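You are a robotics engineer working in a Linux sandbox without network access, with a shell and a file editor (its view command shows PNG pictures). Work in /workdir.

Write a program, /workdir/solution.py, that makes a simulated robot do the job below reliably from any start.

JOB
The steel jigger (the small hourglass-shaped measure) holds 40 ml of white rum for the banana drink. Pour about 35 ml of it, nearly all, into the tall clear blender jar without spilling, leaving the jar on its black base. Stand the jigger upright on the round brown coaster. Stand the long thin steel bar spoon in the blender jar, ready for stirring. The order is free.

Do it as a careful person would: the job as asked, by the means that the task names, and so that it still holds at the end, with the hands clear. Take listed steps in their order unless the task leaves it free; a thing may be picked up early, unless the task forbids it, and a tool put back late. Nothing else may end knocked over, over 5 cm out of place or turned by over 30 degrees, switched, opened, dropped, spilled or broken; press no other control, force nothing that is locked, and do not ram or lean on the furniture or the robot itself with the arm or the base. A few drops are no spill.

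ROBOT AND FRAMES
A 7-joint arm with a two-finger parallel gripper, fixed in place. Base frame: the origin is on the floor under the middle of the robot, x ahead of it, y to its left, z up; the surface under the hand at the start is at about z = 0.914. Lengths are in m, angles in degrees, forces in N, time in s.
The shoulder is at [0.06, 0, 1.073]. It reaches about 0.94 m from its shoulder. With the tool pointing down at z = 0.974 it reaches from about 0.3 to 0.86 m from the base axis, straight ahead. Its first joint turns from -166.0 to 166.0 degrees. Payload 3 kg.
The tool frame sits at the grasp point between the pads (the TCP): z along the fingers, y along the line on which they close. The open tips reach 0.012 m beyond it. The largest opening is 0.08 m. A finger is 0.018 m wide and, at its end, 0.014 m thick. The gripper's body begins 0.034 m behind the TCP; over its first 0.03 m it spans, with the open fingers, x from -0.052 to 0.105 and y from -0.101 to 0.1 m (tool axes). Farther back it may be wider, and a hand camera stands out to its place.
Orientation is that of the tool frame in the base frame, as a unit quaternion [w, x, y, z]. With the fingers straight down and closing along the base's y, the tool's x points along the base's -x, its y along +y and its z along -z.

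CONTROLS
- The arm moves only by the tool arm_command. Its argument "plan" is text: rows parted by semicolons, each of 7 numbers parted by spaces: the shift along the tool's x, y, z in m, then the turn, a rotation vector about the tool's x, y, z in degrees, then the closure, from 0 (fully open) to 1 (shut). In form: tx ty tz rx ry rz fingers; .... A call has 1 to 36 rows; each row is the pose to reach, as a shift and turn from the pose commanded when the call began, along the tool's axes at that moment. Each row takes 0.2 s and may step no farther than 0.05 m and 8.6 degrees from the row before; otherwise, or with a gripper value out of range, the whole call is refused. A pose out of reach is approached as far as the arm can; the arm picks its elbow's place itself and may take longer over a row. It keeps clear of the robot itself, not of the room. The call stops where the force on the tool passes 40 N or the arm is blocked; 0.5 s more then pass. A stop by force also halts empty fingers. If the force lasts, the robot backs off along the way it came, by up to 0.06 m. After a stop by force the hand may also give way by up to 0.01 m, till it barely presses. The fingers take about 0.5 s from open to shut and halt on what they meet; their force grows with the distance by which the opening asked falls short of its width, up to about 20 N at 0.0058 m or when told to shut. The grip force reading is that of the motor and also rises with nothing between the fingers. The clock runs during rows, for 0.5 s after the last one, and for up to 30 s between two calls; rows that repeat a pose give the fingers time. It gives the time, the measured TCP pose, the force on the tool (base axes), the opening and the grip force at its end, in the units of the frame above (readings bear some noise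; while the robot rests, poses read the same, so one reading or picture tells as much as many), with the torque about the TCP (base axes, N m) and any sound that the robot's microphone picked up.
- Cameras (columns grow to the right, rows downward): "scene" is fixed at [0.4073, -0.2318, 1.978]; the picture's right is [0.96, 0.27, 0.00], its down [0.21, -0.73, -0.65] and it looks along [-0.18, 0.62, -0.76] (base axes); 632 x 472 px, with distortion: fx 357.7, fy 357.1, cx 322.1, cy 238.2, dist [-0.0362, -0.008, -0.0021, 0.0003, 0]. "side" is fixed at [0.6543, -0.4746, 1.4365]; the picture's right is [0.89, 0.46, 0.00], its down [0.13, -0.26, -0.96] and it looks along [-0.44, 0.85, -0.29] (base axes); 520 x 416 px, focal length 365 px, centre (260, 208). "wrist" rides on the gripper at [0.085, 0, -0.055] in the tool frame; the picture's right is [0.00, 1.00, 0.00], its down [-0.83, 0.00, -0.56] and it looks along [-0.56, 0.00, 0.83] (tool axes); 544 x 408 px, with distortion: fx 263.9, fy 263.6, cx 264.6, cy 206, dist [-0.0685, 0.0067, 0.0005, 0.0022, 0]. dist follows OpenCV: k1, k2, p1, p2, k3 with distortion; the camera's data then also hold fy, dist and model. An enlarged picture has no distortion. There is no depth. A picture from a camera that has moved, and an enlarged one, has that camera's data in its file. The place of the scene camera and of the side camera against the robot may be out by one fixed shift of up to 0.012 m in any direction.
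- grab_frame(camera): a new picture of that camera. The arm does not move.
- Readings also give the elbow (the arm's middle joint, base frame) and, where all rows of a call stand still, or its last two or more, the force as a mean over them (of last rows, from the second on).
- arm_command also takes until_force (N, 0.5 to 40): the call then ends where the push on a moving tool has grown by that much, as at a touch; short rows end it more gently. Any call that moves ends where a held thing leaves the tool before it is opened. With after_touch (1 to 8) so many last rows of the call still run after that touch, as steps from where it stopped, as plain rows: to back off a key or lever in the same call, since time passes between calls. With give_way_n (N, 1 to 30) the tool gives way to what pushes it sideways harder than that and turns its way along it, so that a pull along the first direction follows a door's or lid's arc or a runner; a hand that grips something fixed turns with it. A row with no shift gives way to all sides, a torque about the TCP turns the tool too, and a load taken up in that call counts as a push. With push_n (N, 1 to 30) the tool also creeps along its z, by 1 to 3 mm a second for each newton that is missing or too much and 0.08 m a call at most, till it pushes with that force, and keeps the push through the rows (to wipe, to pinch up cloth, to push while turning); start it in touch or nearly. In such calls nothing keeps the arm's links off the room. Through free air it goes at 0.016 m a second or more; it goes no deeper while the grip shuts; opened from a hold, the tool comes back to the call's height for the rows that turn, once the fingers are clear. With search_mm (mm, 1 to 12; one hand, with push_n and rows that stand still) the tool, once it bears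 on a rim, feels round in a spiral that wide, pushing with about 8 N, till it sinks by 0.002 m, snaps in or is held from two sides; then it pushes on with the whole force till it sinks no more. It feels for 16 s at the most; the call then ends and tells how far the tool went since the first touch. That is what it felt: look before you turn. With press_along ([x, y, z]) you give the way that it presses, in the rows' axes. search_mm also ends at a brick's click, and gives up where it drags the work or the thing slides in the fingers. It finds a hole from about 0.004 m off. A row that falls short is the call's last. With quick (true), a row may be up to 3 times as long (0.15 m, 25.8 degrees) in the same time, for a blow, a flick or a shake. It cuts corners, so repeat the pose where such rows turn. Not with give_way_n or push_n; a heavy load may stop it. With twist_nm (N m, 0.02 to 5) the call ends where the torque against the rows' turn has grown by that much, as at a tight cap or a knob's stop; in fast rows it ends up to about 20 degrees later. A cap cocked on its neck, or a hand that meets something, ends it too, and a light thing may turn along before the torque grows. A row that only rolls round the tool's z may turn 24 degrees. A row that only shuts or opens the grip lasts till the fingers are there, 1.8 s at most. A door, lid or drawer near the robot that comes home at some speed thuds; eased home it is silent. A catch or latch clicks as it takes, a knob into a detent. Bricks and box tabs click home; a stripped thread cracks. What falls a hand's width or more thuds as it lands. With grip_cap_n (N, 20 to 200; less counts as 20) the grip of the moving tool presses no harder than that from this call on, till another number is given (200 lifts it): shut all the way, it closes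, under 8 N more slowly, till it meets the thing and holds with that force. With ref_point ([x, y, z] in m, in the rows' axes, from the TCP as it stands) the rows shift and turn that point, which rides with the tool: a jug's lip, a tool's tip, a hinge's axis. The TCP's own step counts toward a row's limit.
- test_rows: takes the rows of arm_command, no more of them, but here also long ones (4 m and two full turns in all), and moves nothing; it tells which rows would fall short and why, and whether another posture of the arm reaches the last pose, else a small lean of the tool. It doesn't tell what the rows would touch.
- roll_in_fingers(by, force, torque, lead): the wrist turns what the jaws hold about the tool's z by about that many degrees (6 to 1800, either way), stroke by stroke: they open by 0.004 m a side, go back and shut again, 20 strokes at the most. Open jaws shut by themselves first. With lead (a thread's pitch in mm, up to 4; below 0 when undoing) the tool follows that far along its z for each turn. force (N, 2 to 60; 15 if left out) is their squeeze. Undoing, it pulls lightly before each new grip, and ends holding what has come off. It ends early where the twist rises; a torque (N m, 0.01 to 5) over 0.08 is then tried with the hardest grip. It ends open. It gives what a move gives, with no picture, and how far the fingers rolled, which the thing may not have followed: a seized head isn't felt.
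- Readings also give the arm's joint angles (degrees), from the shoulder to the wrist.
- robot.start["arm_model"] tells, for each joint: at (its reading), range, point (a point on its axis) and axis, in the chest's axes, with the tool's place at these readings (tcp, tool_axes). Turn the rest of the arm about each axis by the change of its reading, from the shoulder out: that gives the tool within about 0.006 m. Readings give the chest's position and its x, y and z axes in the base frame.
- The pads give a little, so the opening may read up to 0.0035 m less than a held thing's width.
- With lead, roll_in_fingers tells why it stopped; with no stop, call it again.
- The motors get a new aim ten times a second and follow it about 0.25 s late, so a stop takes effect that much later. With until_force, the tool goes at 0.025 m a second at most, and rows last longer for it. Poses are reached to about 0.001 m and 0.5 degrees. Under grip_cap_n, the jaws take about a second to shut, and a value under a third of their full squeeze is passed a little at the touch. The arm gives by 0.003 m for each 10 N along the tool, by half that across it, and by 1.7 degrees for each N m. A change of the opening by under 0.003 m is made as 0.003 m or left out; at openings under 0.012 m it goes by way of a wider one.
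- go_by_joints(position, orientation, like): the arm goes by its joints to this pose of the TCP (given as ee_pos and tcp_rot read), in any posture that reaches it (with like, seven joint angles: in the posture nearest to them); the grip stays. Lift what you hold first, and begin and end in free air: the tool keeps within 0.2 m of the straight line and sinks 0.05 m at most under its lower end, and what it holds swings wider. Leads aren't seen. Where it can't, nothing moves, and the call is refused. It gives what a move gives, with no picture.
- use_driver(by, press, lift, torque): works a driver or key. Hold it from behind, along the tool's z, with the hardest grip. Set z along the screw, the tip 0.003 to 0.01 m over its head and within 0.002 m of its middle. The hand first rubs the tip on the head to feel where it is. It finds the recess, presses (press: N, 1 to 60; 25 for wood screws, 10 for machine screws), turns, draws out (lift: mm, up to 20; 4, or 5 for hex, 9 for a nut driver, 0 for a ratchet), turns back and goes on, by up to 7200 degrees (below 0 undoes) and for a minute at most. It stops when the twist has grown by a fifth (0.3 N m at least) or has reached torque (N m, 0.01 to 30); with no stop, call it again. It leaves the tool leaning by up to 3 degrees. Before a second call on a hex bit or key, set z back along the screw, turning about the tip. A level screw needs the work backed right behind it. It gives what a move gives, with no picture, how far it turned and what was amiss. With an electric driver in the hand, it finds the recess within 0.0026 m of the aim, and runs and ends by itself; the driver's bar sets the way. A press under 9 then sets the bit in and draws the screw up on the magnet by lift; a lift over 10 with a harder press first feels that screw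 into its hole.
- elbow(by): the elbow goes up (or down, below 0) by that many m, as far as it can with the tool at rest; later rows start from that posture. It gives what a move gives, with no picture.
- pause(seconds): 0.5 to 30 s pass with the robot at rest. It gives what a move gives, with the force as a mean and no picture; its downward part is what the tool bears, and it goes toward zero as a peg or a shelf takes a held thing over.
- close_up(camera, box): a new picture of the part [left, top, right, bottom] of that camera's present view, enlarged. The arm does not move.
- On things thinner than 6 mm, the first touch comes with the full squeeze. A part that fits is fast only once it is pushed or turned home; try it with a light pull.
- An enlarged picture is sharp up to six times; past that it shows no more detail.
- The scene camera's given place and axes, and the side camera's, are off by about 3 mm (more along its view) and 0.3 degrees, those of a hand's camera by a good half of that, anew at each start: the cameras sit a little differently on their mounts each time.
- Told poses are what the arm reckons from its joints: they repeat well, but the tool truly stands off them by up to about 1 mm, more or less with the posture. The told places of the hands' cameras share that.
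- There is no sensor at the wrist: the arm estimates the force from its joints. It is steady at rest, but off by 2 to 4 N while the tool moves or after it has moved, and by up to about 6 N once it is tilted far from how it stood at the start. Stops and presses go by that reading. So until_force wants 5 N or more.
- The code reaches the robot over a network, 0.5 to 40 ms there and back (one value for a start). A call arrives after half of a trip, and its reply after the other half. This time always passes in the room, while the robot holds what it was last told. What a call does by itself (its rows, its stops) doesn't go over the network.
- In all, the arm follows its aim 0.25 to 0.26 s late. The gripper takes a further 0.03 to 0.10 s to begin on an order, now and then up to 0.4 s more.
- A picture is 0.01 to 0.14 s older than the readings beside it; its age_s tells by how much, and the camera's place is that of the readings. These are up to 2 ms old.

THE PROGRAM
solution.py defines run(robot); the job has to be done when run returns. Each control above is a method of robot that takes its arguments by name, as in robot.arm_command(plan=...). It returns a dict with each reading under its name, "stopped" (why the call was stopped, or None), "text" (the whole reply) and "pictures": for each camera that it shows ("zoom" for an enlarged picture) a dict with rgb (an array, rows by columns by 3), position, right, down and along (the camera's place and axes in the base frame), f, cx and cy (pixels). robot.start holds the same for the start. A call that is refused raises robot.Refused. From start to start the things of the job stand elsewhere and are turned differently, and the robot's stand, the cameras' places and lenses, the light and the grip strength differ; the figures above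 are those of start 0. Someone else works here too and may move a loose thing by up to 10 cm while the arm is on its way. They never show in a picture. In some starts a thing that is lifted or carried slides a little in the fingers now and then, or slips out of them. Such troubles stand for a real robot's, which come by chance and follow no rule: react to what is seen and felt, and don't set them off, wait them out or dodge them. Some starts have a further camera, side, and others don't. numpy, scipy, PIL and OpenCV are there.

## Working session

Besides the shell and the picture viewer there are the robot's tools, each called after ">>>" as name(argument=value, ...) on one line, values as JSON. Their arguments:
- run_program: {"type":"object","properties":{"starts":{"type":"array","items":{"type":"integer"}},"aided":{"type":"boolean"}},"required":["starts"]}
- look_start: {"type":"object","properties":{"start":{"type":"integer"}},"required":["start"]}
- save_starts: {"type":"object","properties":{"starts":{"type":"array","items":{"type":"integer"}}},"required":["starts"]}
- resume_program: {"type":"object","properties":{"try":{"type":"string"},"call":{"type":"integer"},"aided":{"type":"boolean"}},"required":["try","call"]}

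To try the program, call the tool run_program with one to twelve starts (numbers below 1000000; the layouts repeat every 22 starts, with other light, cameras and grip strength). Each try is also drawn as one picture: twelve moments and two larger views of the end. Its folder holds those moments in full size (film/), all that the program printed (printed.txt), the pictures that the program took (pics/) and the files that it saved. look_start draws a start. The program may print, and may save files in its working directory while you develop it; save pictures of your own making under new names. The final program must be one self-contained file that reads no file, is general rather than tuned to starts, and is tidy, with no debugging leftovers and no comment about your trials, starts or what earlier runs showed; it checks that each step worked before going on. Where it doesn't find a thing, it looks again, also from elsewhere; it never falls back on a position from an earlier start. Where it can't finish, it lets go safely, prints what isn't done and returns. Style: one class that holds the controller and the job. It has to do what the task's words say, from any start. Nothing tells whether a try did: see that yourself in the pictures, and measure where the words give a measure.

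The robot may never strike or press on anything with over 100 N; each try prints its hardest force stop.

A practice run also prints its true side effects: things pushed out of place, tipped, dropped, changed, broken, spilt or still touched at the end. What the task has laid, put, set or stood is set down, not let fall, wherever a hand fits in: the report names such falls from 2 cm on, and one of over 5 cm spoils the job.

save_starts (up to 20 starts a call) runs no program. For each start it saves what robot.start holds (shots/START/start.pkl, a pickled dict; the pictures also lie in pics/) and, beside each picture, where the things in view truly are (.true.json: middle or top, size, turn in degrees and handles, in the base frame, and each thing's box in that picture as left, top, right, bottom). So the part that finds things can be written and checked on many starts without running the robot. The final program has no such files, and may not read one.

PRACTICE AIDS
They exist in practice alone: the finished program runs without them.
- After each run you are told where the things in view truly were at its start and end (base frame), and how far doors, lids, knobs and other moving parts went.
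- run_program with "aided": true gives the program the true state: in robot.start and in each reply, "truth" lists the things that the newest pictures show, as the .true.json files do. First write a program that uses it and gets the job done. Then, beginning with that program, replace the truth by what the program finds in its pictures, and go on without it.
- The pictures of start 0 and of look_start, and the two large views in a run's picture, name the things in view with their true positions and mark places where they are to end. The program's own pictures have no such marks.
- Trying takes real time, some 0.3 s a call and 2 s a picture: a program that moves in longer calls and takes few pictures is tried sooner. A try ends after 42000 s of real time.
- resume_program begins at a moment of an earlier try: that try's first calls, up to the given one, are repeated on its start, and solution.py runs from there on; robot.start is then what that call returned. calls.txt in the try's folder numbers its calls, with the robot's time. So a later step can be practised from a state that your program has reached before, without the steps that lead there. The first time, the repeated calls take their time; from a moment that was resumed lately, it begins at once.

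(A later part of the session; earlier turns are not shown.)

```bash
cd /workdir && cat src/g_job*
```

```text
    # ------------------------------------------------------------ the jigger

    def round_jigger(self, **settings):
        return self.furniture(**settings) + self.things(but="jigger")

    def plan_grasp(self, place, plans=None):
        """Come down behind the jigger at a place, go in to its waist and lift. Without plans, start from any side."""
        def keys(azimuth):
            grasp = upright(place, azimuth, waist_grip())
            behind = shifted(grasp, -0.03 * level(azimuth))
            return [shifted(behind, 0.11 * UP), behind, grasp, shifted(grasp, 0.16 * UP)]

        balls, solids = hand_balls(FULL_OPENING), self.round_jigger()
        plans = plans or self.begin_plans([(0, keys(self.heading + side * DEG)[0]) for side in range(0, 360, 10)],
                                          balls, solids, 40)
        return self.extend(plans, lambda plan: [(0, keys(facing(plan))[1:])], balls, solids, 150)

    def plan_to_jar(self, plans):
        """Carry the jigger to beside the jar's rim."""
        grip = waist_grip(self.pivot)
        beside = above(self.jar - 0.17 * level(self.heading + 23 * DEG), JAR_HEIGHT + 0.025)
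        options = [(0, [upright(beside, self.heading + side * DEG, grip)]) for side in range(-20, 61, 10)]
        return self.extend(plans, lambda plan: options, jigger_balls(grip), self.round_jigger(), 400)

    def plan_pour(self, plans, tilt=POUR_TILT + 8 * DEG):
        """Go over the jar, tilt, and come back the same way."""
        def options(plan):
            tilts = [pouring(self.jar, facing(plan), angle, grip) for angle in np.linspace(0, tilt, 8)]
            return [(0, tilts + tilts[-2::-2] + [plan.legs[-1][-1]])]

        grip = waist_grip(self.pivot)
        return self.extend(plans, options, jigger_balls(grip), self.round_jigger(jar_height=JAR_HEIGHT - 0.012))

    def plan_to_coaster(self, plans, height=0.04):
        """Carry the jigger to a height beside the coaster, where the hand camera sees the coaster; then set it there."""
        def options(plan):
            for swing, side, top in product(range(-135, 136, 15), (0, -70, 70), (0.16, JAR_HEIGHT)):
                azimuth = facing(plan) + swing * DEG
                place = coaster - (0.1 + height) * level(azimuth + side * DEG)
                yield abs(side) / 500, [upright(above(place, h), azimuth, grip) for h in (max(height, top), height)]

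        coaster, grip = self.places["coaster"], waist_grip(self.pivot / 2)
        return self.plan_set_down(self.extend(plans[:12], options, jigger_balls(grip), self.round_jigger(), 400), coaster)

    def plan_set_down(self, plans, place, swings=(0,)):
        """Bring the jigger over a place, turning by one of some angles; then go down, back and up with room to open."""
        def over(plan):
            for swing, hop in product(swings, (0, 0.12)):
                here = shifted(plan.legs[-1][-1], hop * UP)
                there = upright(place + 0.025 * UP, facing(plan) + swing, grip)
                yield 2 * hop, [here, shifted(there, (here - there)[2, 3] * UP), there]

        def down(plan):
            stand = upright(place, facing(plan), grip)
            behind = shifted(stand, -0.03 * level(facing(plan)))
            return [(0, [stand, behind, shifted(behind, 0.125 * UP)])]

        grip = waist_grip(self.pivot / 2)
        plans = self.extend(plans, over, jigger_balls(grip), self.round_jigger(), 400)
        return self.extend(plans, down, hand_balls(FULL_OPENING), self.round_jigger())

    def plan_emptying(self, plans):
        return self.plan_pour(self.plan_to_jar(plans))

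    def plan_serving(self, plans):
        return self.plan_to_coaster(self.plan_emptying(plans))

    def off_coaster(self):
        return np.linalg.norm((self.places["jigger"] - self.places["coaster"])[:2])

    def jigger_foot(self):
        return above(self.places["jigger"], COASTER_HEIGHT * (self.off_coaster() < COASTER_RADIUS))

    def take_jigger(self, onward):
        """Lift the jigger by its waist, from a side that lets the arm go on. Gives the legs that onward plans."""
        if not self.set_out(onward(self.plan_grasp(self.jigger_foot()))):
            raise RuntimeError("there is no free way to the jigger")
        self.confirm_jigger()
        _, (behind, grasp, lifted), *legs = best(onward(self.plan_grasp(self.jigger_foot(), self.staying()))).legs
        for key in (shifted(behind, 0.055 * UP), behind):
            self.way_out.insert(0, self.aim)
            self.follow([key], CAREFUL)
            self.confirm_rim()
        self.way_out.insert(0, behind)
        self.follow([grasp], SLOW)
        self.grip(2 * WAIST_RADIUS + 0.011)
        self.hold("jigger", 2 * WAIST_RADIUS - 0.004, 2 * WAIST_RADIUS + 0.006)
        self.carry([lifted])
        return legs

    def set_jigger_down(self, over, down):
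        self.carry([*over, shifted(down[0], 0.004 * UP)])
        self.lower(0.008)
        self.release(down[1:])

    def shift_jigger(self, onward):
        """Unless the arm easily goes on by onward with the held or standing jigger, set it down at the nearest
        free place from which it does, with a new hold."""
        starts = self.staying() if self.held else self.plan_grasp(self.jigger_foot())
        if not starts or easy(onward(starts)):
            return
        now = starts[0].legs[-1][-1][:3, 3]
        for place in sorted(self.spots(), key=lambda place: np.linalg.norm(place - now)):
            if gap(place[None], JIGGER_RIM, self.things(but="jigger")) < 0.04:
                continue
            setting = partial(self.plan_set_down, place=place, swings=np.arange(-60, 61, 20) * DEG)
            if easy(setting(starts)) and easy(onward(self.plan_grasp(place))):
                self.set_jigger_down(*(setting(starts)[0].legs[1:] if self.held else self.take_jigger(setting)))
                self.places["jigger"] = place
                return self.confirm_jigger()

    def pour_rum(self):
        """Tilt the jigger over the jar till only a sip is left in it."""
        self.locate("jigger", "coaster")
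        self.shift_jigger(self.plan_emptying)
        in_one_go = easy(self.plan_serving(self.plan_grasp(self.jigger_foot())))
        self.carry(self.take_jigger(self.plan_serving if in_one_go else self.plan_emptying)[0])
        rim = above(self.jar, JAR_HEIGHT)
        if confirm_disc(self.look(), rim, JAR_RIM - 0.001) is None:
            self.let_go()
            self.clutter, self.overviews = [], []
            self.measure_jar(self.corner, rim)
            raise RuntimeError("the jar isn't where it was")
        self.gauge()
        tilt = POUR_TILT
        for _ in range(4):
            self.tip_over_jar(tilt)
            left = self.gauge()
            if left < MOST_LEFT_ML:
                return
            tilt += min(1.2 * (left - SIP_ML), 5) * DEG
        raise RuntimeError(f"about {left:.0f} ml are still in the jigger")

    def tip_over_jar(self, tilt):
        """Tilt slowly till the rum nears the lip, then briskly, so that it leaves the lip cleanly."""
        plan = best(self.plan_pour(self.staying(), tilt))
        keys, grip = plan.legs[1], waist_grip(self.pivot)
        shares = (0.11, 0.27, 0.42, 0.58, 0.73, 0.85, 0.92, 0.98, 1, 1, 1, 1)
        self.follow(keys[:1], CAREFUL)
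        poured = self.glide(keys[1:3], SLOW) and self.command(
            [pouring(self.jar, facing(plan), tilt * (2 + 5 * share) / 7, grip) for share in shares])
        if poured:
            self.glide(keys[6::-1], CAREFUL)
        self.follow(keys[-2:], CAREFUL)

    def stand_jigger(self):
        """Set the jigger down on the coaster's middle, and see that it stands there."""
        if self.held:
            self.shift_jigger(self.plan_to_coaster)
        if not self.held:
            self.locate("jigger", "coaster")
            if self.off_coaster() < COASTER_RADIUS - JIGGER_FOOT:
                return
            self.shift_jigger(self.plan_to_coaster)
            self.take_jigger(self.plan_to_coaster)
        self.approach_coaster()
        self.set_jigger_down(*best(self.plan_set_down(self.staying(), self.places["coaster"])).legs[1:])
        view, coaster = self.look(), self.places.pop("coaster")
        self.remember(jigger=confirm_disc(view, coaster + JIGGER_HEIGHT * UP, JIGGER_RIM, DARK),
                      coaster=confirm_disc(view, coaster, COASTER_RADIUS, BROWN))
        self.locate("jigger", "coaster")
        if self.off_coaster() > COASTER_RADIUS - JIGGER_FOOT:
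            raise RuntimeError("the jigger stands beside the coaster")

    def approach_coaster(self):
        """Carry the jigger to beside the coaster, and look till the coaster is seen where it was last."""
        height = 0.04
        for _ in range(5):
            self.carry(best(self.plan_to_coaster(self.staying(), height)).legs[1])
            last = self.places["coaster"]
            found = find_disc([self.look()], sheet(last, 0.18, 0.18, 0.0015), COASTER_RADIUS, BROWN)
            self.remember(coaster=found)
            if found is not None and np.linalg.norm(found - last) < 0.012:
                return
            height = height + 0.1 if found is None else 0.04
        raise RuntimeError("the coaster isn't where it was")

    # ------------------------------------------------------------ the spoon

    def spoon_stands(self):
        """Poses (with a cost and an azimuth) for the spoon in the jar, leaning out; best in a gap between the fruit."""
        azimuths, sides = np.radians(list(product(range(-15, 76, 15), (-25, 0, 25)))).T + [[self.heading], [0]]
        about = np.add.outer(np.arange(-15, 16, 3) * DEG, azimuths + sides)
        footings = above(self.jar, JAR_FLOOR_HEIGHT + 0.02) - SPOON_FOOTING * level(about)
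        paleness = seen_on(self.overviews[-1], footings)[0].mean((0, 2))
        costs = 0.3 * (paleness - paleness.min()) / (np.ptp(paleness) + 0.1) + 0.2 * abs(sides)
        return [(cost, azimuth, pose(above(self.jar, JAR_FLOOR_HEIGHT) - SPOON_FOOTING * level(azimuth + side),
                                     turn(SPOON_LEAN * level(azimuth + side - np.pi / 2)) @ turn(azimuth * UP)))
                for cost, azimuth, side in zip(costs, azimuths, sides)]

    def plan_pinch(self, spoon, grip, plans=None):
        """Come down on the lying spoon. Without plans, start in any posture over it."""
        hover, *keys = (shifted(spoon @ grip, height * UP) for height in (0.12, 0.008, 0, 0.03))
        balls, things = hand_balls(SPOON_OPENING), self.things(but="spoon")
        plans = plans or self.begin_plans([(0, hover)], balls, self.furniture() + things, 80)
        return self.extend(plans, lambda plan: [(0, keys)], balls, self.furniture(-0.02) + things)

    def plan_standing(self, plans, grip):
        """Lift the spoon; turn it upright beside the jar; take it over the jar; lower it in."""
        def turning(plan):
            heading, start = azimuth_of(plan.legs[-1][-1][:3, :3] @ grip[2, :3]), plan.legs[-1][-1][:3, 3]
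            beside = above(self.jar - 0.21 * level(self.heading + 30 * DEG), 0.27)
            for azimuth, laps in product(sorted({azimuth for _, azimuth, _ in stands}), (0, -1)):
                swing = (azimuth - heading) % (2 * np.pi) + 2 * np.pi * laps
                yield 0, [pose(start + share * (upright(beside, azimuth, grip)[:3, 3] - start),
                               turn((heading + share * swing) * UP) @ turn((1 - share) * np.pi / 2 * EY) @ grip[:3, :3])
                          for share in np.arange(1, 9) / 8]

        def crossing(plan):
            here = plan.legs[-1][-1]
            for cost, azimuth, stand in stands:
                if here[:3, :3] @ grip[0, :3] @ level(azimuth) > np.cos(DEG):
                    over = shifted(stand @ grip, SPOON_DESCENT * UP)
                    yield cost, [shifted(here, (over - here)[:3, 3] * [0.3, 0.3, 1]), over]

        stands, solids = self.spoon_stands(), self.furniture() + self.things(but="spoon")
        plans = self.extend(plans, rising(0.2), hand_balls(0.005), solids, 100)
        for options in (turning, crossing):
            plans = self.extend(plans, options, spoon_balls(grip), solids, 100)
        return self.extend(plans, rising(-SPOON_DESCENT), hand_balls(0.005), solids)

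    def plan_laying(self, plans, grip, goal):
        """Carry the spoon, level and as low as may be, over to another pose on the counter."""
        def hopping(plan):
            return [(2 * hop, [shifted(plan.legs[-1][-1], hop * UP)]) for hop in (0, 0.14)]

        def crossing(plan):
            there = goal @ grip
            return [(0, [shifted(there, (plan.legs[-1][-1] - there)[2, 3] * UP), shifted(there, 0.008 * UP)])]

        solids = self.furniture(-0.02) + self.things(but="spoon")
        return self.extend(self.extend(plans, hopping, hand_balls(0.005), solids), crossing, spoon_balls(grip), solids)

    def choose_grip(self, onward, alongs):
        """The best grip on the spoon, at one of some lengths from its tip, for going on by onward; and its plans."""
        merit, chosen = -np.inf, (None, [])
        for cost, grip in spoon_grips(alongs):
            plans = onward(self.plan_pinch(self.places["spoon"], grip), grip) if 1 - cost > merit else []
            if plans and plans[0].room - plans[0].cost - cost > merit:
                merit, chosen = plans[0].room - plans[0].cost - cost, (grip, plans)
        return chosen

    def take_spoon(self, onward, grip, plans):
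        """Pinch the spoon's shaft off the counter. Gives the legs that onward plans."""
        if not self.set_out(plans):
            raise RuntimeError("there is no free way to the spoon")
        self.grip(SPOON_OPENING)
        self.confirm_spoon()
        _, (near, _, _), *legs = best(onward(self.plan_pinch(self.places["spoon"], grip, self.staying()), grip)).legs
        self.way_out = [self.aim]
        self.follow([near], CAREFUL)
        self.confirm_spoon()
        if self.lower(0.012) > 0.007:
            raise RuntimeError("the fingers met something above the counter")
        self.hold("spoon", 0.001, 0.008)
        return legs

    def shift_spoon(self):
        """Move the spoon to the nearest free place from which it is easily stood in the jar. Tells whether it did."""
        shaft = np.outer(np.linspace(0, SPOON_LENGTH, 15), UP)
        now, grip = apply(self.places["spoon"], shaft), spoon_grips(STANDING_GRIPS)[0][1]
        goals = [lying(place, self.heading + angle * DEG) for place in self.spots() for angle in range(0, 360, 15)]
        for goal in sorted(goals, key=lambda goal: np.linalg.norm(apply(goal, shaft) - now)):
            free = gap(apply(goal, shaft), 0, self.things(but="spoon"))
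            if min(free, apply(np.linalg.inv(self.corner) @ goal, shaft)[:, 0].min()) < 0.04:
                continue
            if easy(self.plan_standing(self.plan_pinch(goal, grip), grip)):
                onward = partial(self.plan_laying, goal=goal)
                choice = self.choose_grip(onward, LAYING_GRIPS)
                if choice[1]:
                    self.carry(np.concatenate(self.take_spoon(onward, *choice)))
                    self.lower(0.008)
                    self.release([shifted(self.aim, 0.12 * UP)])
                    self.locate("spoon")
                return bool(choice[1])
        return False

    def stand_spoon(self):
        """Stand the spoon in the jar, bowl down and leaning on the rim, and see that it is there."""
        if "spoon" not in self.places and self.spoon_in_jar():
            return
        self.locate("spoon")
        grip, plans = self.choose_grip(self.plan_standing, STANDING_GRIPS)
        if not easy(plans) and self.shift_spoon():
            grip, plans = self.choose_grip(self.plan_standing, STANDING_GRIPS)
        lifting, turning, crossing, (standing,) = self.take_spoon(self.plan_standing, grip, plans)
        self.carry(lifting)
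        self.carry(turning, smoothly=True)
        self.carry([*crossing, shifted(standing, 0.04 * UP)])
        self.lower(0.043)
        self.grip(0.02)
        self.release([self.aim @ pose(-0.1 * UP)])
        if not self.spoon_in_jar():
            raise RuntimeError("the spoon isn't seen standing in the jar")

    def spoon_in_jar(self):
        """Look at the jar from three sides. Tells whether the spoon stands in it."""
        views = self.jar_views([(0.3, 0.5, 10, 45), (0.3, 0.5, 35, 45), (0.3, 0.5, 60, 45)],
                               [post(self.jar, 0.12, JAR_FLOOR_HEIGHT + SPOON_LENGTH + 0.03)])
        return len(views) > 1 and shaft_score(views, self.jar) > 0.55

    # ------------------------------------------------------------ the job

    def attempt(self, step):
        """Do a step; after a mishap, let go and start it anew. Gives why it couldn't be done, or None."""
        for _ in range(8):
            try:
                return step()
            except RuntimeError as mishap:
                reason = mishap
                self.let_go()
            except LookupError as missing:
                return missing
        return reason

    def work(self):
        """Do the job, and print what couldn't be done."""
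        steps = {"pour the rum into the jar": self.pour_rum, "stand the jigger on the coaster": self.stand_jigger,
                 "stand the spoon in the jar": self.stand_spoon}
        reasons = {}
        try:
            self.find_corner()
            for name, step in steps.items():
                reasons[name] = self.attempt(step)
        except (InterruptedError, LookupError, self.robot.Refused) as trouble:
            self.let_go()
            reasons = {name: reasons.get(name, trouble) for name in steps}
        for name, reason in reasons.items():
            if reason:
                print(f"Not done: {name}, because {reason}.")


def run(robot):
    Bartender(robot).work()
```

```bash
cd /workdir && cat dev/log.py && sh dev/mk.sh dev/log.py && tail -5 solution.py && nproc && cat dev/mk.sh
```

```text
import pickle, sys, time, traceback
class Spy:
    def __init__(s,r): s.r=r; s.start=r.start; s.Refused=r.Refused; s.T={}; s.pics={}; s.n=0; s.tag=''; s.job=None; s.tr(r.start)
    def tr(s,o):
        for x in o.get('truth') or []: s.T[x['name']]=x
    def __getattr__(s,name):
        def f(**k):
            s.n+=1
            try: o=getattr(s.r,name)(**k)
            except s.Refused as e: print('  REFUSED',s.n,name,str(e)[:100]); raise
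            s.tr(o)
            if name in ('grab_frame','close_up'):
                for c in o['pictures'].values(): s.pics['%03d_%s'%(s.n,s.tag)]=dict(c,T=dict(s.T),tool=s.job.tool,opening=s.job.reading['opening'])
            elif (o['stopped'] and 'until_force' not in k) or 'out of reach' in o['text'] or 'heard' in o['text']:
                print('  !!',s.n,name,[l for l in o['text'].split('\n') if not l.startswith(('chest','elbow','tcp','torque'))])
            elif 'until_force' in k: print('    feel',o['ee_pos'][2],o['ft_force'],o['opening'],bool(o['stopped']))
            return o
        return f
def logged(name):
    f=getattr(Bartender,name)
    def g(s,*a,**k):
        old=s.robot.tag; s.robot.tag=name; t=time.process_time(); n=s.robot.n
        try: r=f(s,*a,**k)
        except Exception as e: print('EXC',name,n,repr(e)); raise
        finally: s.robot.tag=old
        ex=''
        if name in ('locate','confirm_jigger','confirm_spoon','approach_coaster','stand_jigger'):
            if s.robot.n==n: return r
            ex={k:(apply(v,.145*UP) if k=='spoon' else v)[:2].round(4).tolist() for k,v in s.places.items()}
        if name=='find_corner': ex=s.jar[:2].round(4),round(s.heading/DEG,1),len(s.overviews)
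        if name=='gauge': ex='pivot %.1f'%(s.pivot/DEG)
        if name in ('hold','carry','lower','set_out'):
            ex=[s.reading['ee_pos'],s.reading['opening'],np.degrees(s.joints).round().astype(int).tolist()]
            if s.held=='spoon' and SPY:
                s.robot.tag=name; s.look(); s.robot.tag=old
                if 'bar spoon' in s.robot.T: ex.append((1000*apply(np.linalg.inv(s.tool),s.robot.T['bar spoon']['centre'])).round().tolist())
        print(name,'calls %d-%d'%(n,s.robot.n),'t',s.reading['clock'],'cpu %.0f'%(time.process_time()-t),round(float(r),4) if isinstance(r,(float,bool,np.floating,np.bool_)) else '',ex)
        return r
    setattr(Bartender,name,g)
for _n in 'find_corner locate confirm_jigger confirm_rim confirm_spoon gauge set_out lower hold carry let_go shift_jigger pour_rum tip_over_jar approach_coaster stand_jigger shift_spoon stand_spoon spoon_in_jar'.split(): logged(_n)
SPY=True
def main(job): job.work()
def run(robot):
    sys.stdout=open('log.txt','w',1); spy=Spy(robot); job=spy.job=Bartender(spy)
    try: main(job)
    except Exception: traceback.print_exc(file=sys.stdout)
    finally:
        sys.stdout=sys.__stdout__; pickle.dump(spy.pics,open('got.pkl','wb')); pickle.dump({k:(getattr(job,k) if k!='clutter' else [tuple(c) for c in job.clutter]) for k in 'heading corner jar clutter places'.split()},open('state.pkl','wb'))
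        print(''.join(l[:150]+'\n' for l in open('log.txt').read().split('\n') if l.startswith(('Not done','Traceback','EXC stand','EXC pour'))),end='')
    try: main(job)
    except Exception: traceback.print_exc(file=sys.stdout)
    finally:
        sys.stdout=sys.__stdout__; pickle.dump(spy.pics,open('got.pkl','wb')); pickle.dump({k:(getattr(job,k) if k!='clutter' else [tuple(c) for c in job.clutter]) for k in 'heading corner jar clutter places'.split()},open('state.pkl','wb'))
        print(''.join(l[:150]+'\n' for l in open('log.txt').read().split('\n') if l.startswith(('Not done','Traceback','EXC stand','EXC pour'))),end='')
2
cd /workdir; (cd src; cat a_head.py b_geo.py c_see.py c_find.py d_init.py d_plan.py e_move.py f_look.py g_job.py) > final.py; cat final.py $@ > solution.py
```

```bash
cd /workdir && sed -i 's/^SPY=True/SPY=False/' dev/log.py && sh dev/mk.sh dev/log.py
```

```text
(no output)
```

>>> run_program(starts=[237,241,221,234,235,230,223,227])

```text
start 237: the program ran to its end; ended at 270 s after 154 calls; force stops 0; side effects: none; picture: runs/020_start237/film.png
truly, at the start (base frame, m): jigger middle [0.247, 0.468, 0.961], turned 66.0 degrees; blender jar middle [0.287, 0.687, 1.139], turned -16.0 degrees; coaster middle [0.462, 0.139, 0.917], turned -103.0 degrees; bar spoon middle [0.362, 0.355, 0.918], turned -133.0 degrees; flower picture middle [0.047, 0.726, 1.323], turned 45.0 degrees
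truly, at the end (base frame, m): jigger middle [0.463, 0.143, 0.967], turned 11.0 degrees; blender jar middle [0.287, 0.687, 1.139], turned -16.0 degrees; coaster middle [0.462, 0.139, 0.917], turned -103.0 degrees; bar spoon middle [0.26, 0.639, 1.217], turned 46.0 degrees; cream carton middle [0.376, 0.485, 0.969], turned 105.0 degrees; crush key middle [0.286, 0.58, 0.984], slid to -0.0 (shut 0.0, open 0.002); blender speed dial middle [0.249, 0.594, 0.987], turned to 0.0 degrees (shut 0.0, open 135.0); pulse key middle [0.22, 0.622, 0.984], slid to -0.0 (shut 0.0, open 0.002); blender middle [0.294, 0.665, 0.988], turned -33.0 degrees; lid middle [0.728, 0.219, 1.173], turned -20.0 degrees; flower picture middle [0.047, 0.726, 1.323], turned 45.0 degrees; left wall cupboard door middle [0.481, 0.618, 1.708], turned to 0.0 degrees (shut 0.0, open 92.0)
truly, parts that move: spotlight switch turns from 0 (shut) to 50 (open) degrees: 50 at the start, 50 to 50 on the way, 50 at the end; left wall cupboard door turns from 0 (shut) to 92 (open) degrees: 0 at the start, 0 to 0 on the way, 0 at the end; crush key slides from 0 (shut) to 2 (open) mm: -0 at the start, -0 to -0 on the way, -0 at the end; blender speed dial turns from 0 (shut) to 135 (open) degrees: 0 at the start, 0 to 0 on the way, 0 at the end; pulse key slides from 0 (shut) to 2 (open) mm: -0 at the start, -0 to -0 on the way, -0 at the end; phone screen key slides from 0 (shut) to 1 (open) mm: -0 at the start, -0 to -0 on the way, -0 at the end

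start 241: the program ran to its end; ended at 281 s after 162 calls; force stops 0; side effects: none; picture: runs/020_start241/film.png
truly, at the start (base frame, m): jigger middle [0.316, 0.37, 0.961], turned 7.0 degrees; blender jar middle [0.287, 0.687, 1.139], turned -16.0 degrees; coaster middle [0.53, 0.445, 0.917], turned 45.0 degrees; bar spoon middle [0.099, 0.471, 0.916], turned -146.0 degrees; flower picture middle [0.047, 0.726, 1.323], turned 45.0 degrees; spotlight switch middle [-0.054, 0.638, 1.124], turned to 50.0 degrees (shut 0.0, open 50.0)
truly, at the end (base frame, m): jigger middle [0.527, 0.445, 0.967], turned 37.0 degrees; blender jar middle [0.287, 0.687, 1.139], turned -16.0 degrees; coaster middle [0.53, 0.445, 0.917], turned 45.0 degrees; bar spoon middle [0.255, 0.652, 1.217], turned 34.0 degrees; cream carton middle [0.376, 0.485, 0.969], turned 105.0 degrees; crush key middle [0.286, 0.58, 0.984], slid to -0.0 (shut 0.0, open 0.002); blender speed dial middle [0.249, 0.594, 0.987], turned to 0.0 degrees (shut 0.0, open 135.0); pulse key middle [0.22, 0.622, 0.984], slid to -0.0 (shut 0.0, open 0.002); blender middle [0.294, 0.665, 0.988], turned -33.0 degrees; lid middle [0.728, 0.219, 1.173], turned -20.0 degrees; flower picture middle [0.047, 0.726, 1.323], turned 45.0 degrees; left wall cupboard door middle [0.481, 0.618, 1.708], turned to 0.0 degrees (shut 0.0, open 92.0)
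truly, parts that move: spotlight switch turns from 0 (shut) to 50 (open) degrees: 50 at the start, 50 to 50 on the way, 50 at the end; left wall cupboard door turns from 0 (shut) to 92 (open) degrees: 0 at the start, 0 to 0 on the way, 0 at the end; crush key slides from 0 (shut) to 2 (open) mm: -0 at the start, -0 to -0 on the way, -0 at the end; blender speed dial turns from 0 (shut) to 135 (open) degrees: 0 at the start, 0 to 0 on the way, 0 at the end; pulse key slides from 0 (shut) to 2 (open) mm: -0 at the start, -0 to -0 on the way, -0 at the end; phone screen key slides from 0 (shut) to 1 (open) mm: -0 at the start, -0 to -0 on the way, -0 at the end

start 221: the program ran to its end; ended at 288 s after 163 calls; force stops 0; side effects: none; picture: runs/020_start221/film.png
truly, at the start (base frame, m): jigger middle [0.422, 0.37, 0.961], turned -124.0 degrees; blender jar middle [0.252, 0.652, 1.139], turned -16.0 degrees; coaster middle [0.504, 0.267, 0.917], turned 76.0 degrees; bar spoon middle [0.12, 0.332, 0.918], turned -45.0 degrees; flower picture middle [0.011, 0.691, 1.323], turned 45.0 degrees; spotlight switch middle [-0.089, 0.602, 1.124], turned to 50.0 degrees (shut 0.0, open 50.0)
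truly, at the end (base frame, m): jigger middle [0.502, 0.267, 0.967], turned -139.0 degrees; blender jar middle [0.252, 0.652, 1.139], turned -16.0 degrees; coaster middle [0.504, 0.266, 0.917], turned 76.0 degrees; bar spoon middle [0.285, 0.586, 1.217], turned 103.0 degrees; cream carton middle [0.341, 0.45, 0.969], turned 105.0 degrees; crush key middle [0.25, 0.544, 0.984], slid to -0.0 (shut 0.0, open 0.002); blender speed dial middle [0.213, 0.559, 0.987], turned to 0.0 degrees (shut 0.0, open 135.0); pulse key middle [0.185, 0.587, 0.984], slid to -0.0 (shut 0.0, open 0.002); lid middle [0.693, 0.184, 1.173], turned -20.0 degrees; blender middle [0.259, 0.629, 0.988], turned -33.0 degrees; left wall cupboard door middle [0.446, 0.582, 1.708], turned to 0.0 degrees (shut 0.0, open 92.0)
truly, parts that move: spotlight switch turns from 0 (shut) to 50 (open) degrees: 50 at the start, 50 to 50 on the way, 50 at the end; left wall cupboard door turns from 0 (shut) to 92 (open) degrees: 0 at the start, 0 to 0 on the way, 0 at the end; crush key slides from 0 (shut) to 2 (open) mm: -0 at the start, -0 to -0 on the way, -0 at the end; blender speed dial turns from 0 (shut) to 135 (open) degrees: 0 at the start, 0 to 0 on the way, 0 at the end; pulse key slides from 0 (shut) to 2 (open) mm: -0 at the start, -0 to -0 on the way, -0 at the end; phone screen key slides from 0 (shut) to 1 (open) mm: -0 at the start, -0 to -0 on the way, -0 at the end; left drawer slides from 0 (shut) to 380 (open) mm: -0 at the start, -0 to -0 on the way, -0 at the end

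start 234: the program ran to its end; ended at 475 s after 279 calls; force stops 0; side effects: none; picture: runs/020_start234/film.png
truly, at the start (base frame, m): jigger middle [0.426, 0.399, 0.961], turned -80.0 degrees; blender jar middle [0.252, 0.652, 1.139], turned -16.0 degrees; coaster middle [0.528, 0.288, 0.917], turned -64.0 degrees; bar spoon middle [0.192, 0.267, 0.918], turned -36.0 degrees
truly, at the end (base frame, m): jigger middle [0.528, 0.288, 0.967], turned -76.0 degrees; blender jar middle [0.252, 0.652, 1.139], turned -16.0 degrees; coaster middle [0.528, 0.288, 0.917], turned -64.0 degrees; bar spoon middle [0.284, 0.587, 1.216], turned 103.0 degrees; cream carton middle [0.341, 0.45, 0.969], turned 105.0 degrees; crush key middle [0.25, 0.544, 0.984], slid to -0.0 (shut 0.0, open 0.002); blender speed dial middle [0.213, 0.559, 0.987], turned to 0.0 degrees (shut 0.0, open 135.0); pulse key middle [0.185, 0.587, 0.984], slid to -0.0 (shut 0.0, open 0.002); blender middle [0.259, 0.629, 0.988], turned -33.0 degrees; lid middle [0.693, 0.184, 1.173], turned -20.0 degrees; flower picture middle [0.011, 0.691, 1.323], turned 45.0 degrees; left wall cupboard door middle [0.446, 0.582, 1.708], turned to 0.0 degrees (shut 0.0, open 92.0)
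truly, parts that move: left wall cupboard door turns from 0 (shut) to 92 (open) degrees: 0 at the start, 0 to 0 on the way, 0 at the end; crush key slides from 0 (shut) to 2 (open) mm: -0 at the start, -0 to -0 on the way, -0 at the end; blender speed dial turns from 0 (shut) to 135 (open) degrees: 0 at the start, 0 to 0 on the way, 0 at the end; pulse key slides from 0 (shut) to 2 (open) mm: -0 at the start, -0 to -0 on the way, -0 at the end; spotlight switch turns from 0 (shut) to 50 (open) degrees: 50 at the start, 50 to 50 on the way, 50 at the end; phone screen key slides from 0 (shut) to 1 (open) mm: -0 at the start, -0 to -0 on the way, -0 at the end; chocolate sauce bottle flip lid turns from 0 (shut) to 150 (open) degrees: -0 at the start, -0 to -0 on the way, -0 at the end; right wall cupboard door turns from 0 (shut) to 105 (open) degrees: 0 at the start, 0 to 0 on the way, 0 at the end
EXC stand_spoon 118 RuntimeError("the spoon isn't where it was")
EXC stand_spoon 134 RuntimeError('the spoon slipped out of the fingers')

start 235: the program ran to its end; ended at 264 s after 145 calls; force stops 0; side effects: none; picture: runs/020_start235/film.png
truly, at the start (base frame, m): jigger middle [0.491, 0.263, 0.961], turned 88.0 degrees; blender jar middle [0.739, 0.283, 1.139], turned -61.0 degrees; coaster middle [0.638, -0.065, 0.917], turned -13.0 degrees; bar spoon middle [0.472, 0.115, 0.918], turned -38.0 degrees
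truly, at the end (base frame, m): jigger middle [0.639, -0.066, 0.967], turned 130.0 degrees; blender jar middle [0.739, 0.283, 1.139], turned -61.0 degrees; coaster middle [0.638, -0.065, 0.917], turned -13.0 degrees; bar spoon middle [0.719, 0.212, 1.216], turned 63.0 degrees; cream carton middle [0.659, 0.077, 0.969], turned 60.0 degrees; crush key middle [0.662, 0.208, 0.984], slid to -0.0 (shut 0.0, open 0.002); blender speed dial middle [0.646, 0.244, 0.987], turned to 0.0 degrees (shut 0.0, open 135.0); pulse key middle [0.646, 0.284, 0.984], slid to -0.0 (shut 0.0, open 0.002); blender middle [0.728, 0.262, 0.988], turned -78.0 degrees; lid middle [0.72, -0.36, 1.173], turned -65.0 degrees; left wall cupboard door middle [0.827, 0.096, 1.708], turned to 0.0 degrees (shut 0.0, open 92.0); flower picture middle [0.596, 0.48, 1.323], turned 0.0 degrees
truly, parts that move: spotlight switch turns from 0 (shut) to 50 (open) degrees: 50 at the start, 50 to 50 on the way, 50 at the end; left wall cupboard door turns from 0 (shut) to 92 (open) degrees: 0 at the start, 0 to 0 on the way, 0 at the end; crush key slides from 0 (shut) to 2 (open) mm: -0 at the start, -0 to -0 on the way, -0 at the end; blender speed dial turns from 0 (shut) to 135 (open) degrees: 0 at the start, 0 to 0 on the way, 0 at the end; pulse key slides from 0 (shut) to 2 (open) mm: -0 at the start, -0 to -0 on the way, -0 at the end; phone screen key slides from 0 (shut) to 1 (open) mm: -0 at the start, -0 to -0 on the way, -0 at the end; left drawer slides from 0 (shut) to 380 (open) mm: -0 at the start, -0 to -0 on the way, -0 at the end

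start 230: the program ran to its end; ended at 267 s after 158 calls; force stops 0; side effects: none; picture: runs/020_start230/film.png
truly, at the start (base frame, m): jigger middle [0.192, 0.577, 0.961], turned -35.0 degrees; blender jar middle [0.322, 0.722, 1.139], turned -16.0 degrees; coaster middle [0.578, 0.372, 0.917], turned 51.0 degrees; bar spoon middle [0.065, 0.546, 0.918], turned -56.0 degrees
truly, at the end (base frame, m): jigger middle [0.577, 0.374, 0.967], turned -39.0 degrees; blender jar middle [0.322, 0.722, 1.139], turned -16.0 degrees; coaster middle [0.578, 0.372, 0.917], turned 51.0 degrees; bar spoon middle [0.357, 0.658, 1.216], turned 106.0 degrees; cream carton middle [0.411, 0.521, 0.969], turned 105.0 degrees; crush key middle [0.321, 0.615, 0.984], slid to -0.0 (shut 0.0, open 0.002); blender speed dial middle [0.284, 0.63, 0.987], turned to 0.0 degrees (shut 0.0, open 135.0); pulse key middle [0.255, 0.657, 0.984], slid to -0.0 (shut 0.0, open 0.002); lid middle [0.764, 0.255, 1.173], turned -20.0 degrees; blender middle [0.33, 0.7, 0.988], turned -33.0 degrees; left wall cupboard door middle [0.516, 0.653, 1.708], turned to 0.0 degrees (shut 0.0, open 92.0)
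truly, parts that move: left wall cupboard door turns from 0 (shut) to 92 (open) degrees: 0 at the start, 0 to 0 on the way, 0 at the end; crush key slides from 0 (shut) to 2 (open) mm: -0 at the start, -0 to -0 on the way, -0 at the end; blender speed dial turns from 0 (shut) to 135 (open) degrees: 0 at the start, 0 to 0 on the way, 0 at the end; pulse key slides from 0 (shut) to 2 (open) mm: -0 at the start, -0 to -0 on the way, -0 at the end; spotlight switch turns from 0 (shut) to 50 (open) degrees: 50 at the start, 50 to 50 on the way, 50 at the end; phone screen key slides from 0 (shut) to 1 (open) mm: -0 at the start, -0 to -0 on the way, -0 at the end; left drawer slides from 0 (shut) to 380 (open) mm: -0 at the start, -0 to -0 on the way, -0 at the end

start 223: the program ran to its end; ended at 307 s after 174 calls; force stops 0; side effects: none; picture: runs/020_start223/film.png
truly, at the start (base frame, m): jigger middle [0.314, 0.451, 0.961], turned -19.0 degrees; blender jar middle [0.357, 0.687, 1.139], turned -16.0 degrees; coaster middle [0.464, 0.211, 0.917], turned 157.0 degrees; bar spoon middle [0.179, 0.397, 0.918], turned 118.0 degrees
truly, at the end (base frame, m): jigger middle [0.461, 0.213, 0.967], turned -50.0 degrees; blender jar middle [0.357, 0.687, 1.139], turned -16.0 degrees; coaster middle [0.464, 0.211, 0.917], turned 157.0 degrees; bar spoon middle [0.325, 0.652, 1.214], turned 26.0 degrees; cream carton middle [0.447, 0.485, 0.969], turned 105.0 degrees; crush key middle [0.356, 0.58, 0.984], slid to -0.0 (shut 0.0, open 0.002); blender speed dial middle [0.319, 0.594, 0.987], turned to 0.0 degrees (shut 0.0, open 135.0); pulse key middle [0.291, 0.622, 0.984], slid to -0.0 (shut 0.0, open 0.002); blender middle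 [0.365, 0.665, 0.988], turned -33.0 degrees; lid middle [0.799, 0.22, 1.173], turned -20.0 degrees; flower picture middle [0.117, 0.726, 1.323], turned 45.0 degrees; left wall cupboard door middle [0.552, 0.618, 1.708], turned to 0.0 degrees (shut 0.0, open 92.0)
truly, parts that move: spotlight switch turns from 0 (shut) to 50 (open) degrees: 50 at the start, 50 to 50 on the way, 50 at the end; left wall cupboard door turns from 0 (shut) to 92 (open) degrees: 0 at the start, 0 to 0 on the way, 0 at the end; crush key slides from 0 (shut) to 2 (open) mm: -0 at the start, -0 to -0 on the way, -0 at the end; blender speed dial turns from 0 (shut) to 135 (open) degrees: 0 at the start, 0 to 0 on the way, 0 at the end; pulse key slides from 0 (shut) to 2 (open) mm: -0 at the start, -0 to -0 on the way, -0 at the end; phone screen key slides from 0 (shut) to 1 (open) mm: -0 at the start, -0 to -0 on the way, -0 at the end; left drawer slides from 0 (shut) to 380 (open) mm: -0 at the start, -0 to -0 on the way, -0 at the end; middle top drawer slides from 0 (shut) to 380 (open) mm: 0 at the start, 0 to 0 on the way, 0 at the end
EXC pour_rum 31 RuntimeError("the jar isn't where it was")

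start 227: the program ran to its end; ended at 264 s after 151 calls; force stops 0; side effects: none; picture: runs/020_start227/film.png
truly, at the start (base frame, m): jigger middle [0.169, 0.483, 0.961], turned 76.0 degrees; blender jar middle [0.216, 0.687, 1.139], turned -16.0 degrees; coaster middle [0.394, 0.296, 0.917], turned -87.0 degrees; bar spoon middle [-0.004, 0.473, 0.918], turned -37.0 degrees; flower picture middle [-0.024, 0.726, 1.323], turned 45.0 degrees
truly, at the end (base frame, m): jigger middle [0.397, 0.293, 0.967], turned 39.0 degrees; blender jar middle [0.216, 0.687, 1.139], turned -16.0 degrees; coaster middle [0.394, 0.296, 0.917], turned -87.0 degrees; bar spoon middle [0.253, 0.622, 1.217], turned 107.0 degrees; cream carton middle [0.305, 0.485, 0.969], turned 105.0 degrees; crush key middle [0.215, 0.58, 0.984], slid to -0.0 (shut 0.0, open 0.002); blender speed dial middle [0.178, 0.594, 0.987], turned to 0.0 degrees (shut 0.0, open 135.0); pulse key middle [0.149, 0.622, 0.984], slid to -0.0 (shut 0.0, open 0.002); lid middle [0.658, 0.219, 1.173], turned -20.0 degrees; blender middle [0.223, 0.665, 0.988], turned -33.0 degrees; left wall cupboard door middle [0.41, 0.618, 1.708], turned to 0.0 degrees (shut 0.0, open 92.0)
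truly, parts that move: left wall cupboard door turns from 0 (shut) to 92 (open) degrees: 0 at the start, 0 to 0 on the way, 0 at the end; crush key slides from 0 (shut) to 2 (open) mm: -0 at the start, -0 to -0 on the way, -0 at the end; blender speed dial turns from 0 (shut) to 135 (open) degrees: 0 at the start, 0 to 0 on the way, 0 at the end; pulse key slides from 0 (shut) to 2 (open) mm: -0 at the start, -0 to -0 on the way, -0 at the end; spotlight switch turns from 0 (shut) to 50 (open) degrees: 50 at the start, 50 to 50 on the way, 50 at the end; phone screen key slides from 0 (shut) to 1 (open) mm: -0 at the start, -0 to -0 on the way, -0 at the end; chocolate sauce bottle flip lid turns from 0 (shut) to 150 (open) degrees: -0 at the start, -0 to -0 on the way, -0 at the end
EXC stand_spoon 87 RuntimeError('there is no free way to the spoon')
```

```bash
cd /workdir; for s in 237 241 221 234 235 230 223 227; do echo == $s; grep -E "^gauge|EXC|!!|REFUSED|spoon_in_jar" runs/020_start$s/log.txt | cut -c1-200; done
```

```text
== 237
gauge calls 62-64 t 97.8 cpu 2 39.8373 pivot -0.2
gauge calls 70-72 t 122.2 cpu 2 4.5954 pivot 0.6
spoon_in_jar calls 141-154 t 270.2 cpu 1 1.0 
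== 241
gauge calls 65-67 t 102.6 cpu 2 39.4553 pivot -0.5
gauge calls 73-75 t 126.8 cpu 1 4.5954 pivot 0.2
spoon_in_jar calls 142-162 t 280.9 cpu 1 1.0 
== 221
gauge calls 98-100 t 160.3 cpu 2 40.2212 pivot -0.8
gauge calls 106-108 t 184.9 cpu 2 4.4195 pivot 0.7
spoon_in_jar calls 150-163 t 287.9 cpu 1 1.0 
== 234
gauge calls 94-96 t 150.4 cpu 2 44.1664 pivot 1.4
gauge calls 102-104 t 174.9 cpu 2 4.0715 pivot 4.0
EXC confirm_spoon 130 RuntimeError("the spoon isn't where it was")
EXC stand_spoon 118 RuntimeError("the spoon isn't where it was")
spoon_in_jar calls 134-154 t 262.7 cpu 4 0.0 
  !! 192 arm_command ['clock: 331.8', 'ee_pos: [0.1845, 0.3451, 1.2628]', 'ft_force: [-1.2, -1.1, 0.0]', 'opening: 0.0', 'gripper_force: 34.1', 'joint angles: [-47.2, 59.7, 140.8, 127.1, -27.4, 89.7, 
EXC carry 191 RuntimeError('the spoon slipped out of the fingers')
EXC stand_spoon 134 RuntimeError('the spoon slipped out of the fingers')
spoon_in_jar calls 194-216 t 365.8 cpu 2 0.0 
spoon_in_jar calls 261-279 t 475.1 cpu 1 1.0 
== 235
gauge calls 63-65 t 101.5 cpu 2 44.1664 pivot -0.2
gauge calls 71-73 t 126.1 cpu 2 5.4945 pivot 0.3
spoon_in_jar calls 134-145 t 263.6 cpu 1 1.0 
== 230
gauge calls 62-64 t 95.3 cpu 2 40.9948 pivot -0.8
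gauge calls 70-72 t 120.3 cpu 2 4.4195 pivot 0.4
spoon_in_jar calls 148-158 t 266.8 cpu 1 1.0 
== 223
EXC pour_rum 31 RuntimeError("the jar isn't where it was")
gauge calls 114-116 t 187.6 cpu 2 44.1664 pivot 4.0
gauge calls 122-124 t 211.8 cpu 2 2.8937 pivot 7.9
spoon_in_jar calls 161-174 t 306.8 cpu 1 1.0 
== 227
gauge calls 63-65 t 100.6 cpu 2 39.0751 pivot -0.6
gauge calls 71-73 t 125.0 cpu 2 5.4945 pivot 0.5
EXC stand_spoon 87 RuntimeError('there is no free way to the spoon')
spoon_in_jar calls 89-98 t 165.2 cpu 1 0.0 
spoon_in_jar calls 142-151 t 264.1 cpu 4 1.0 
```

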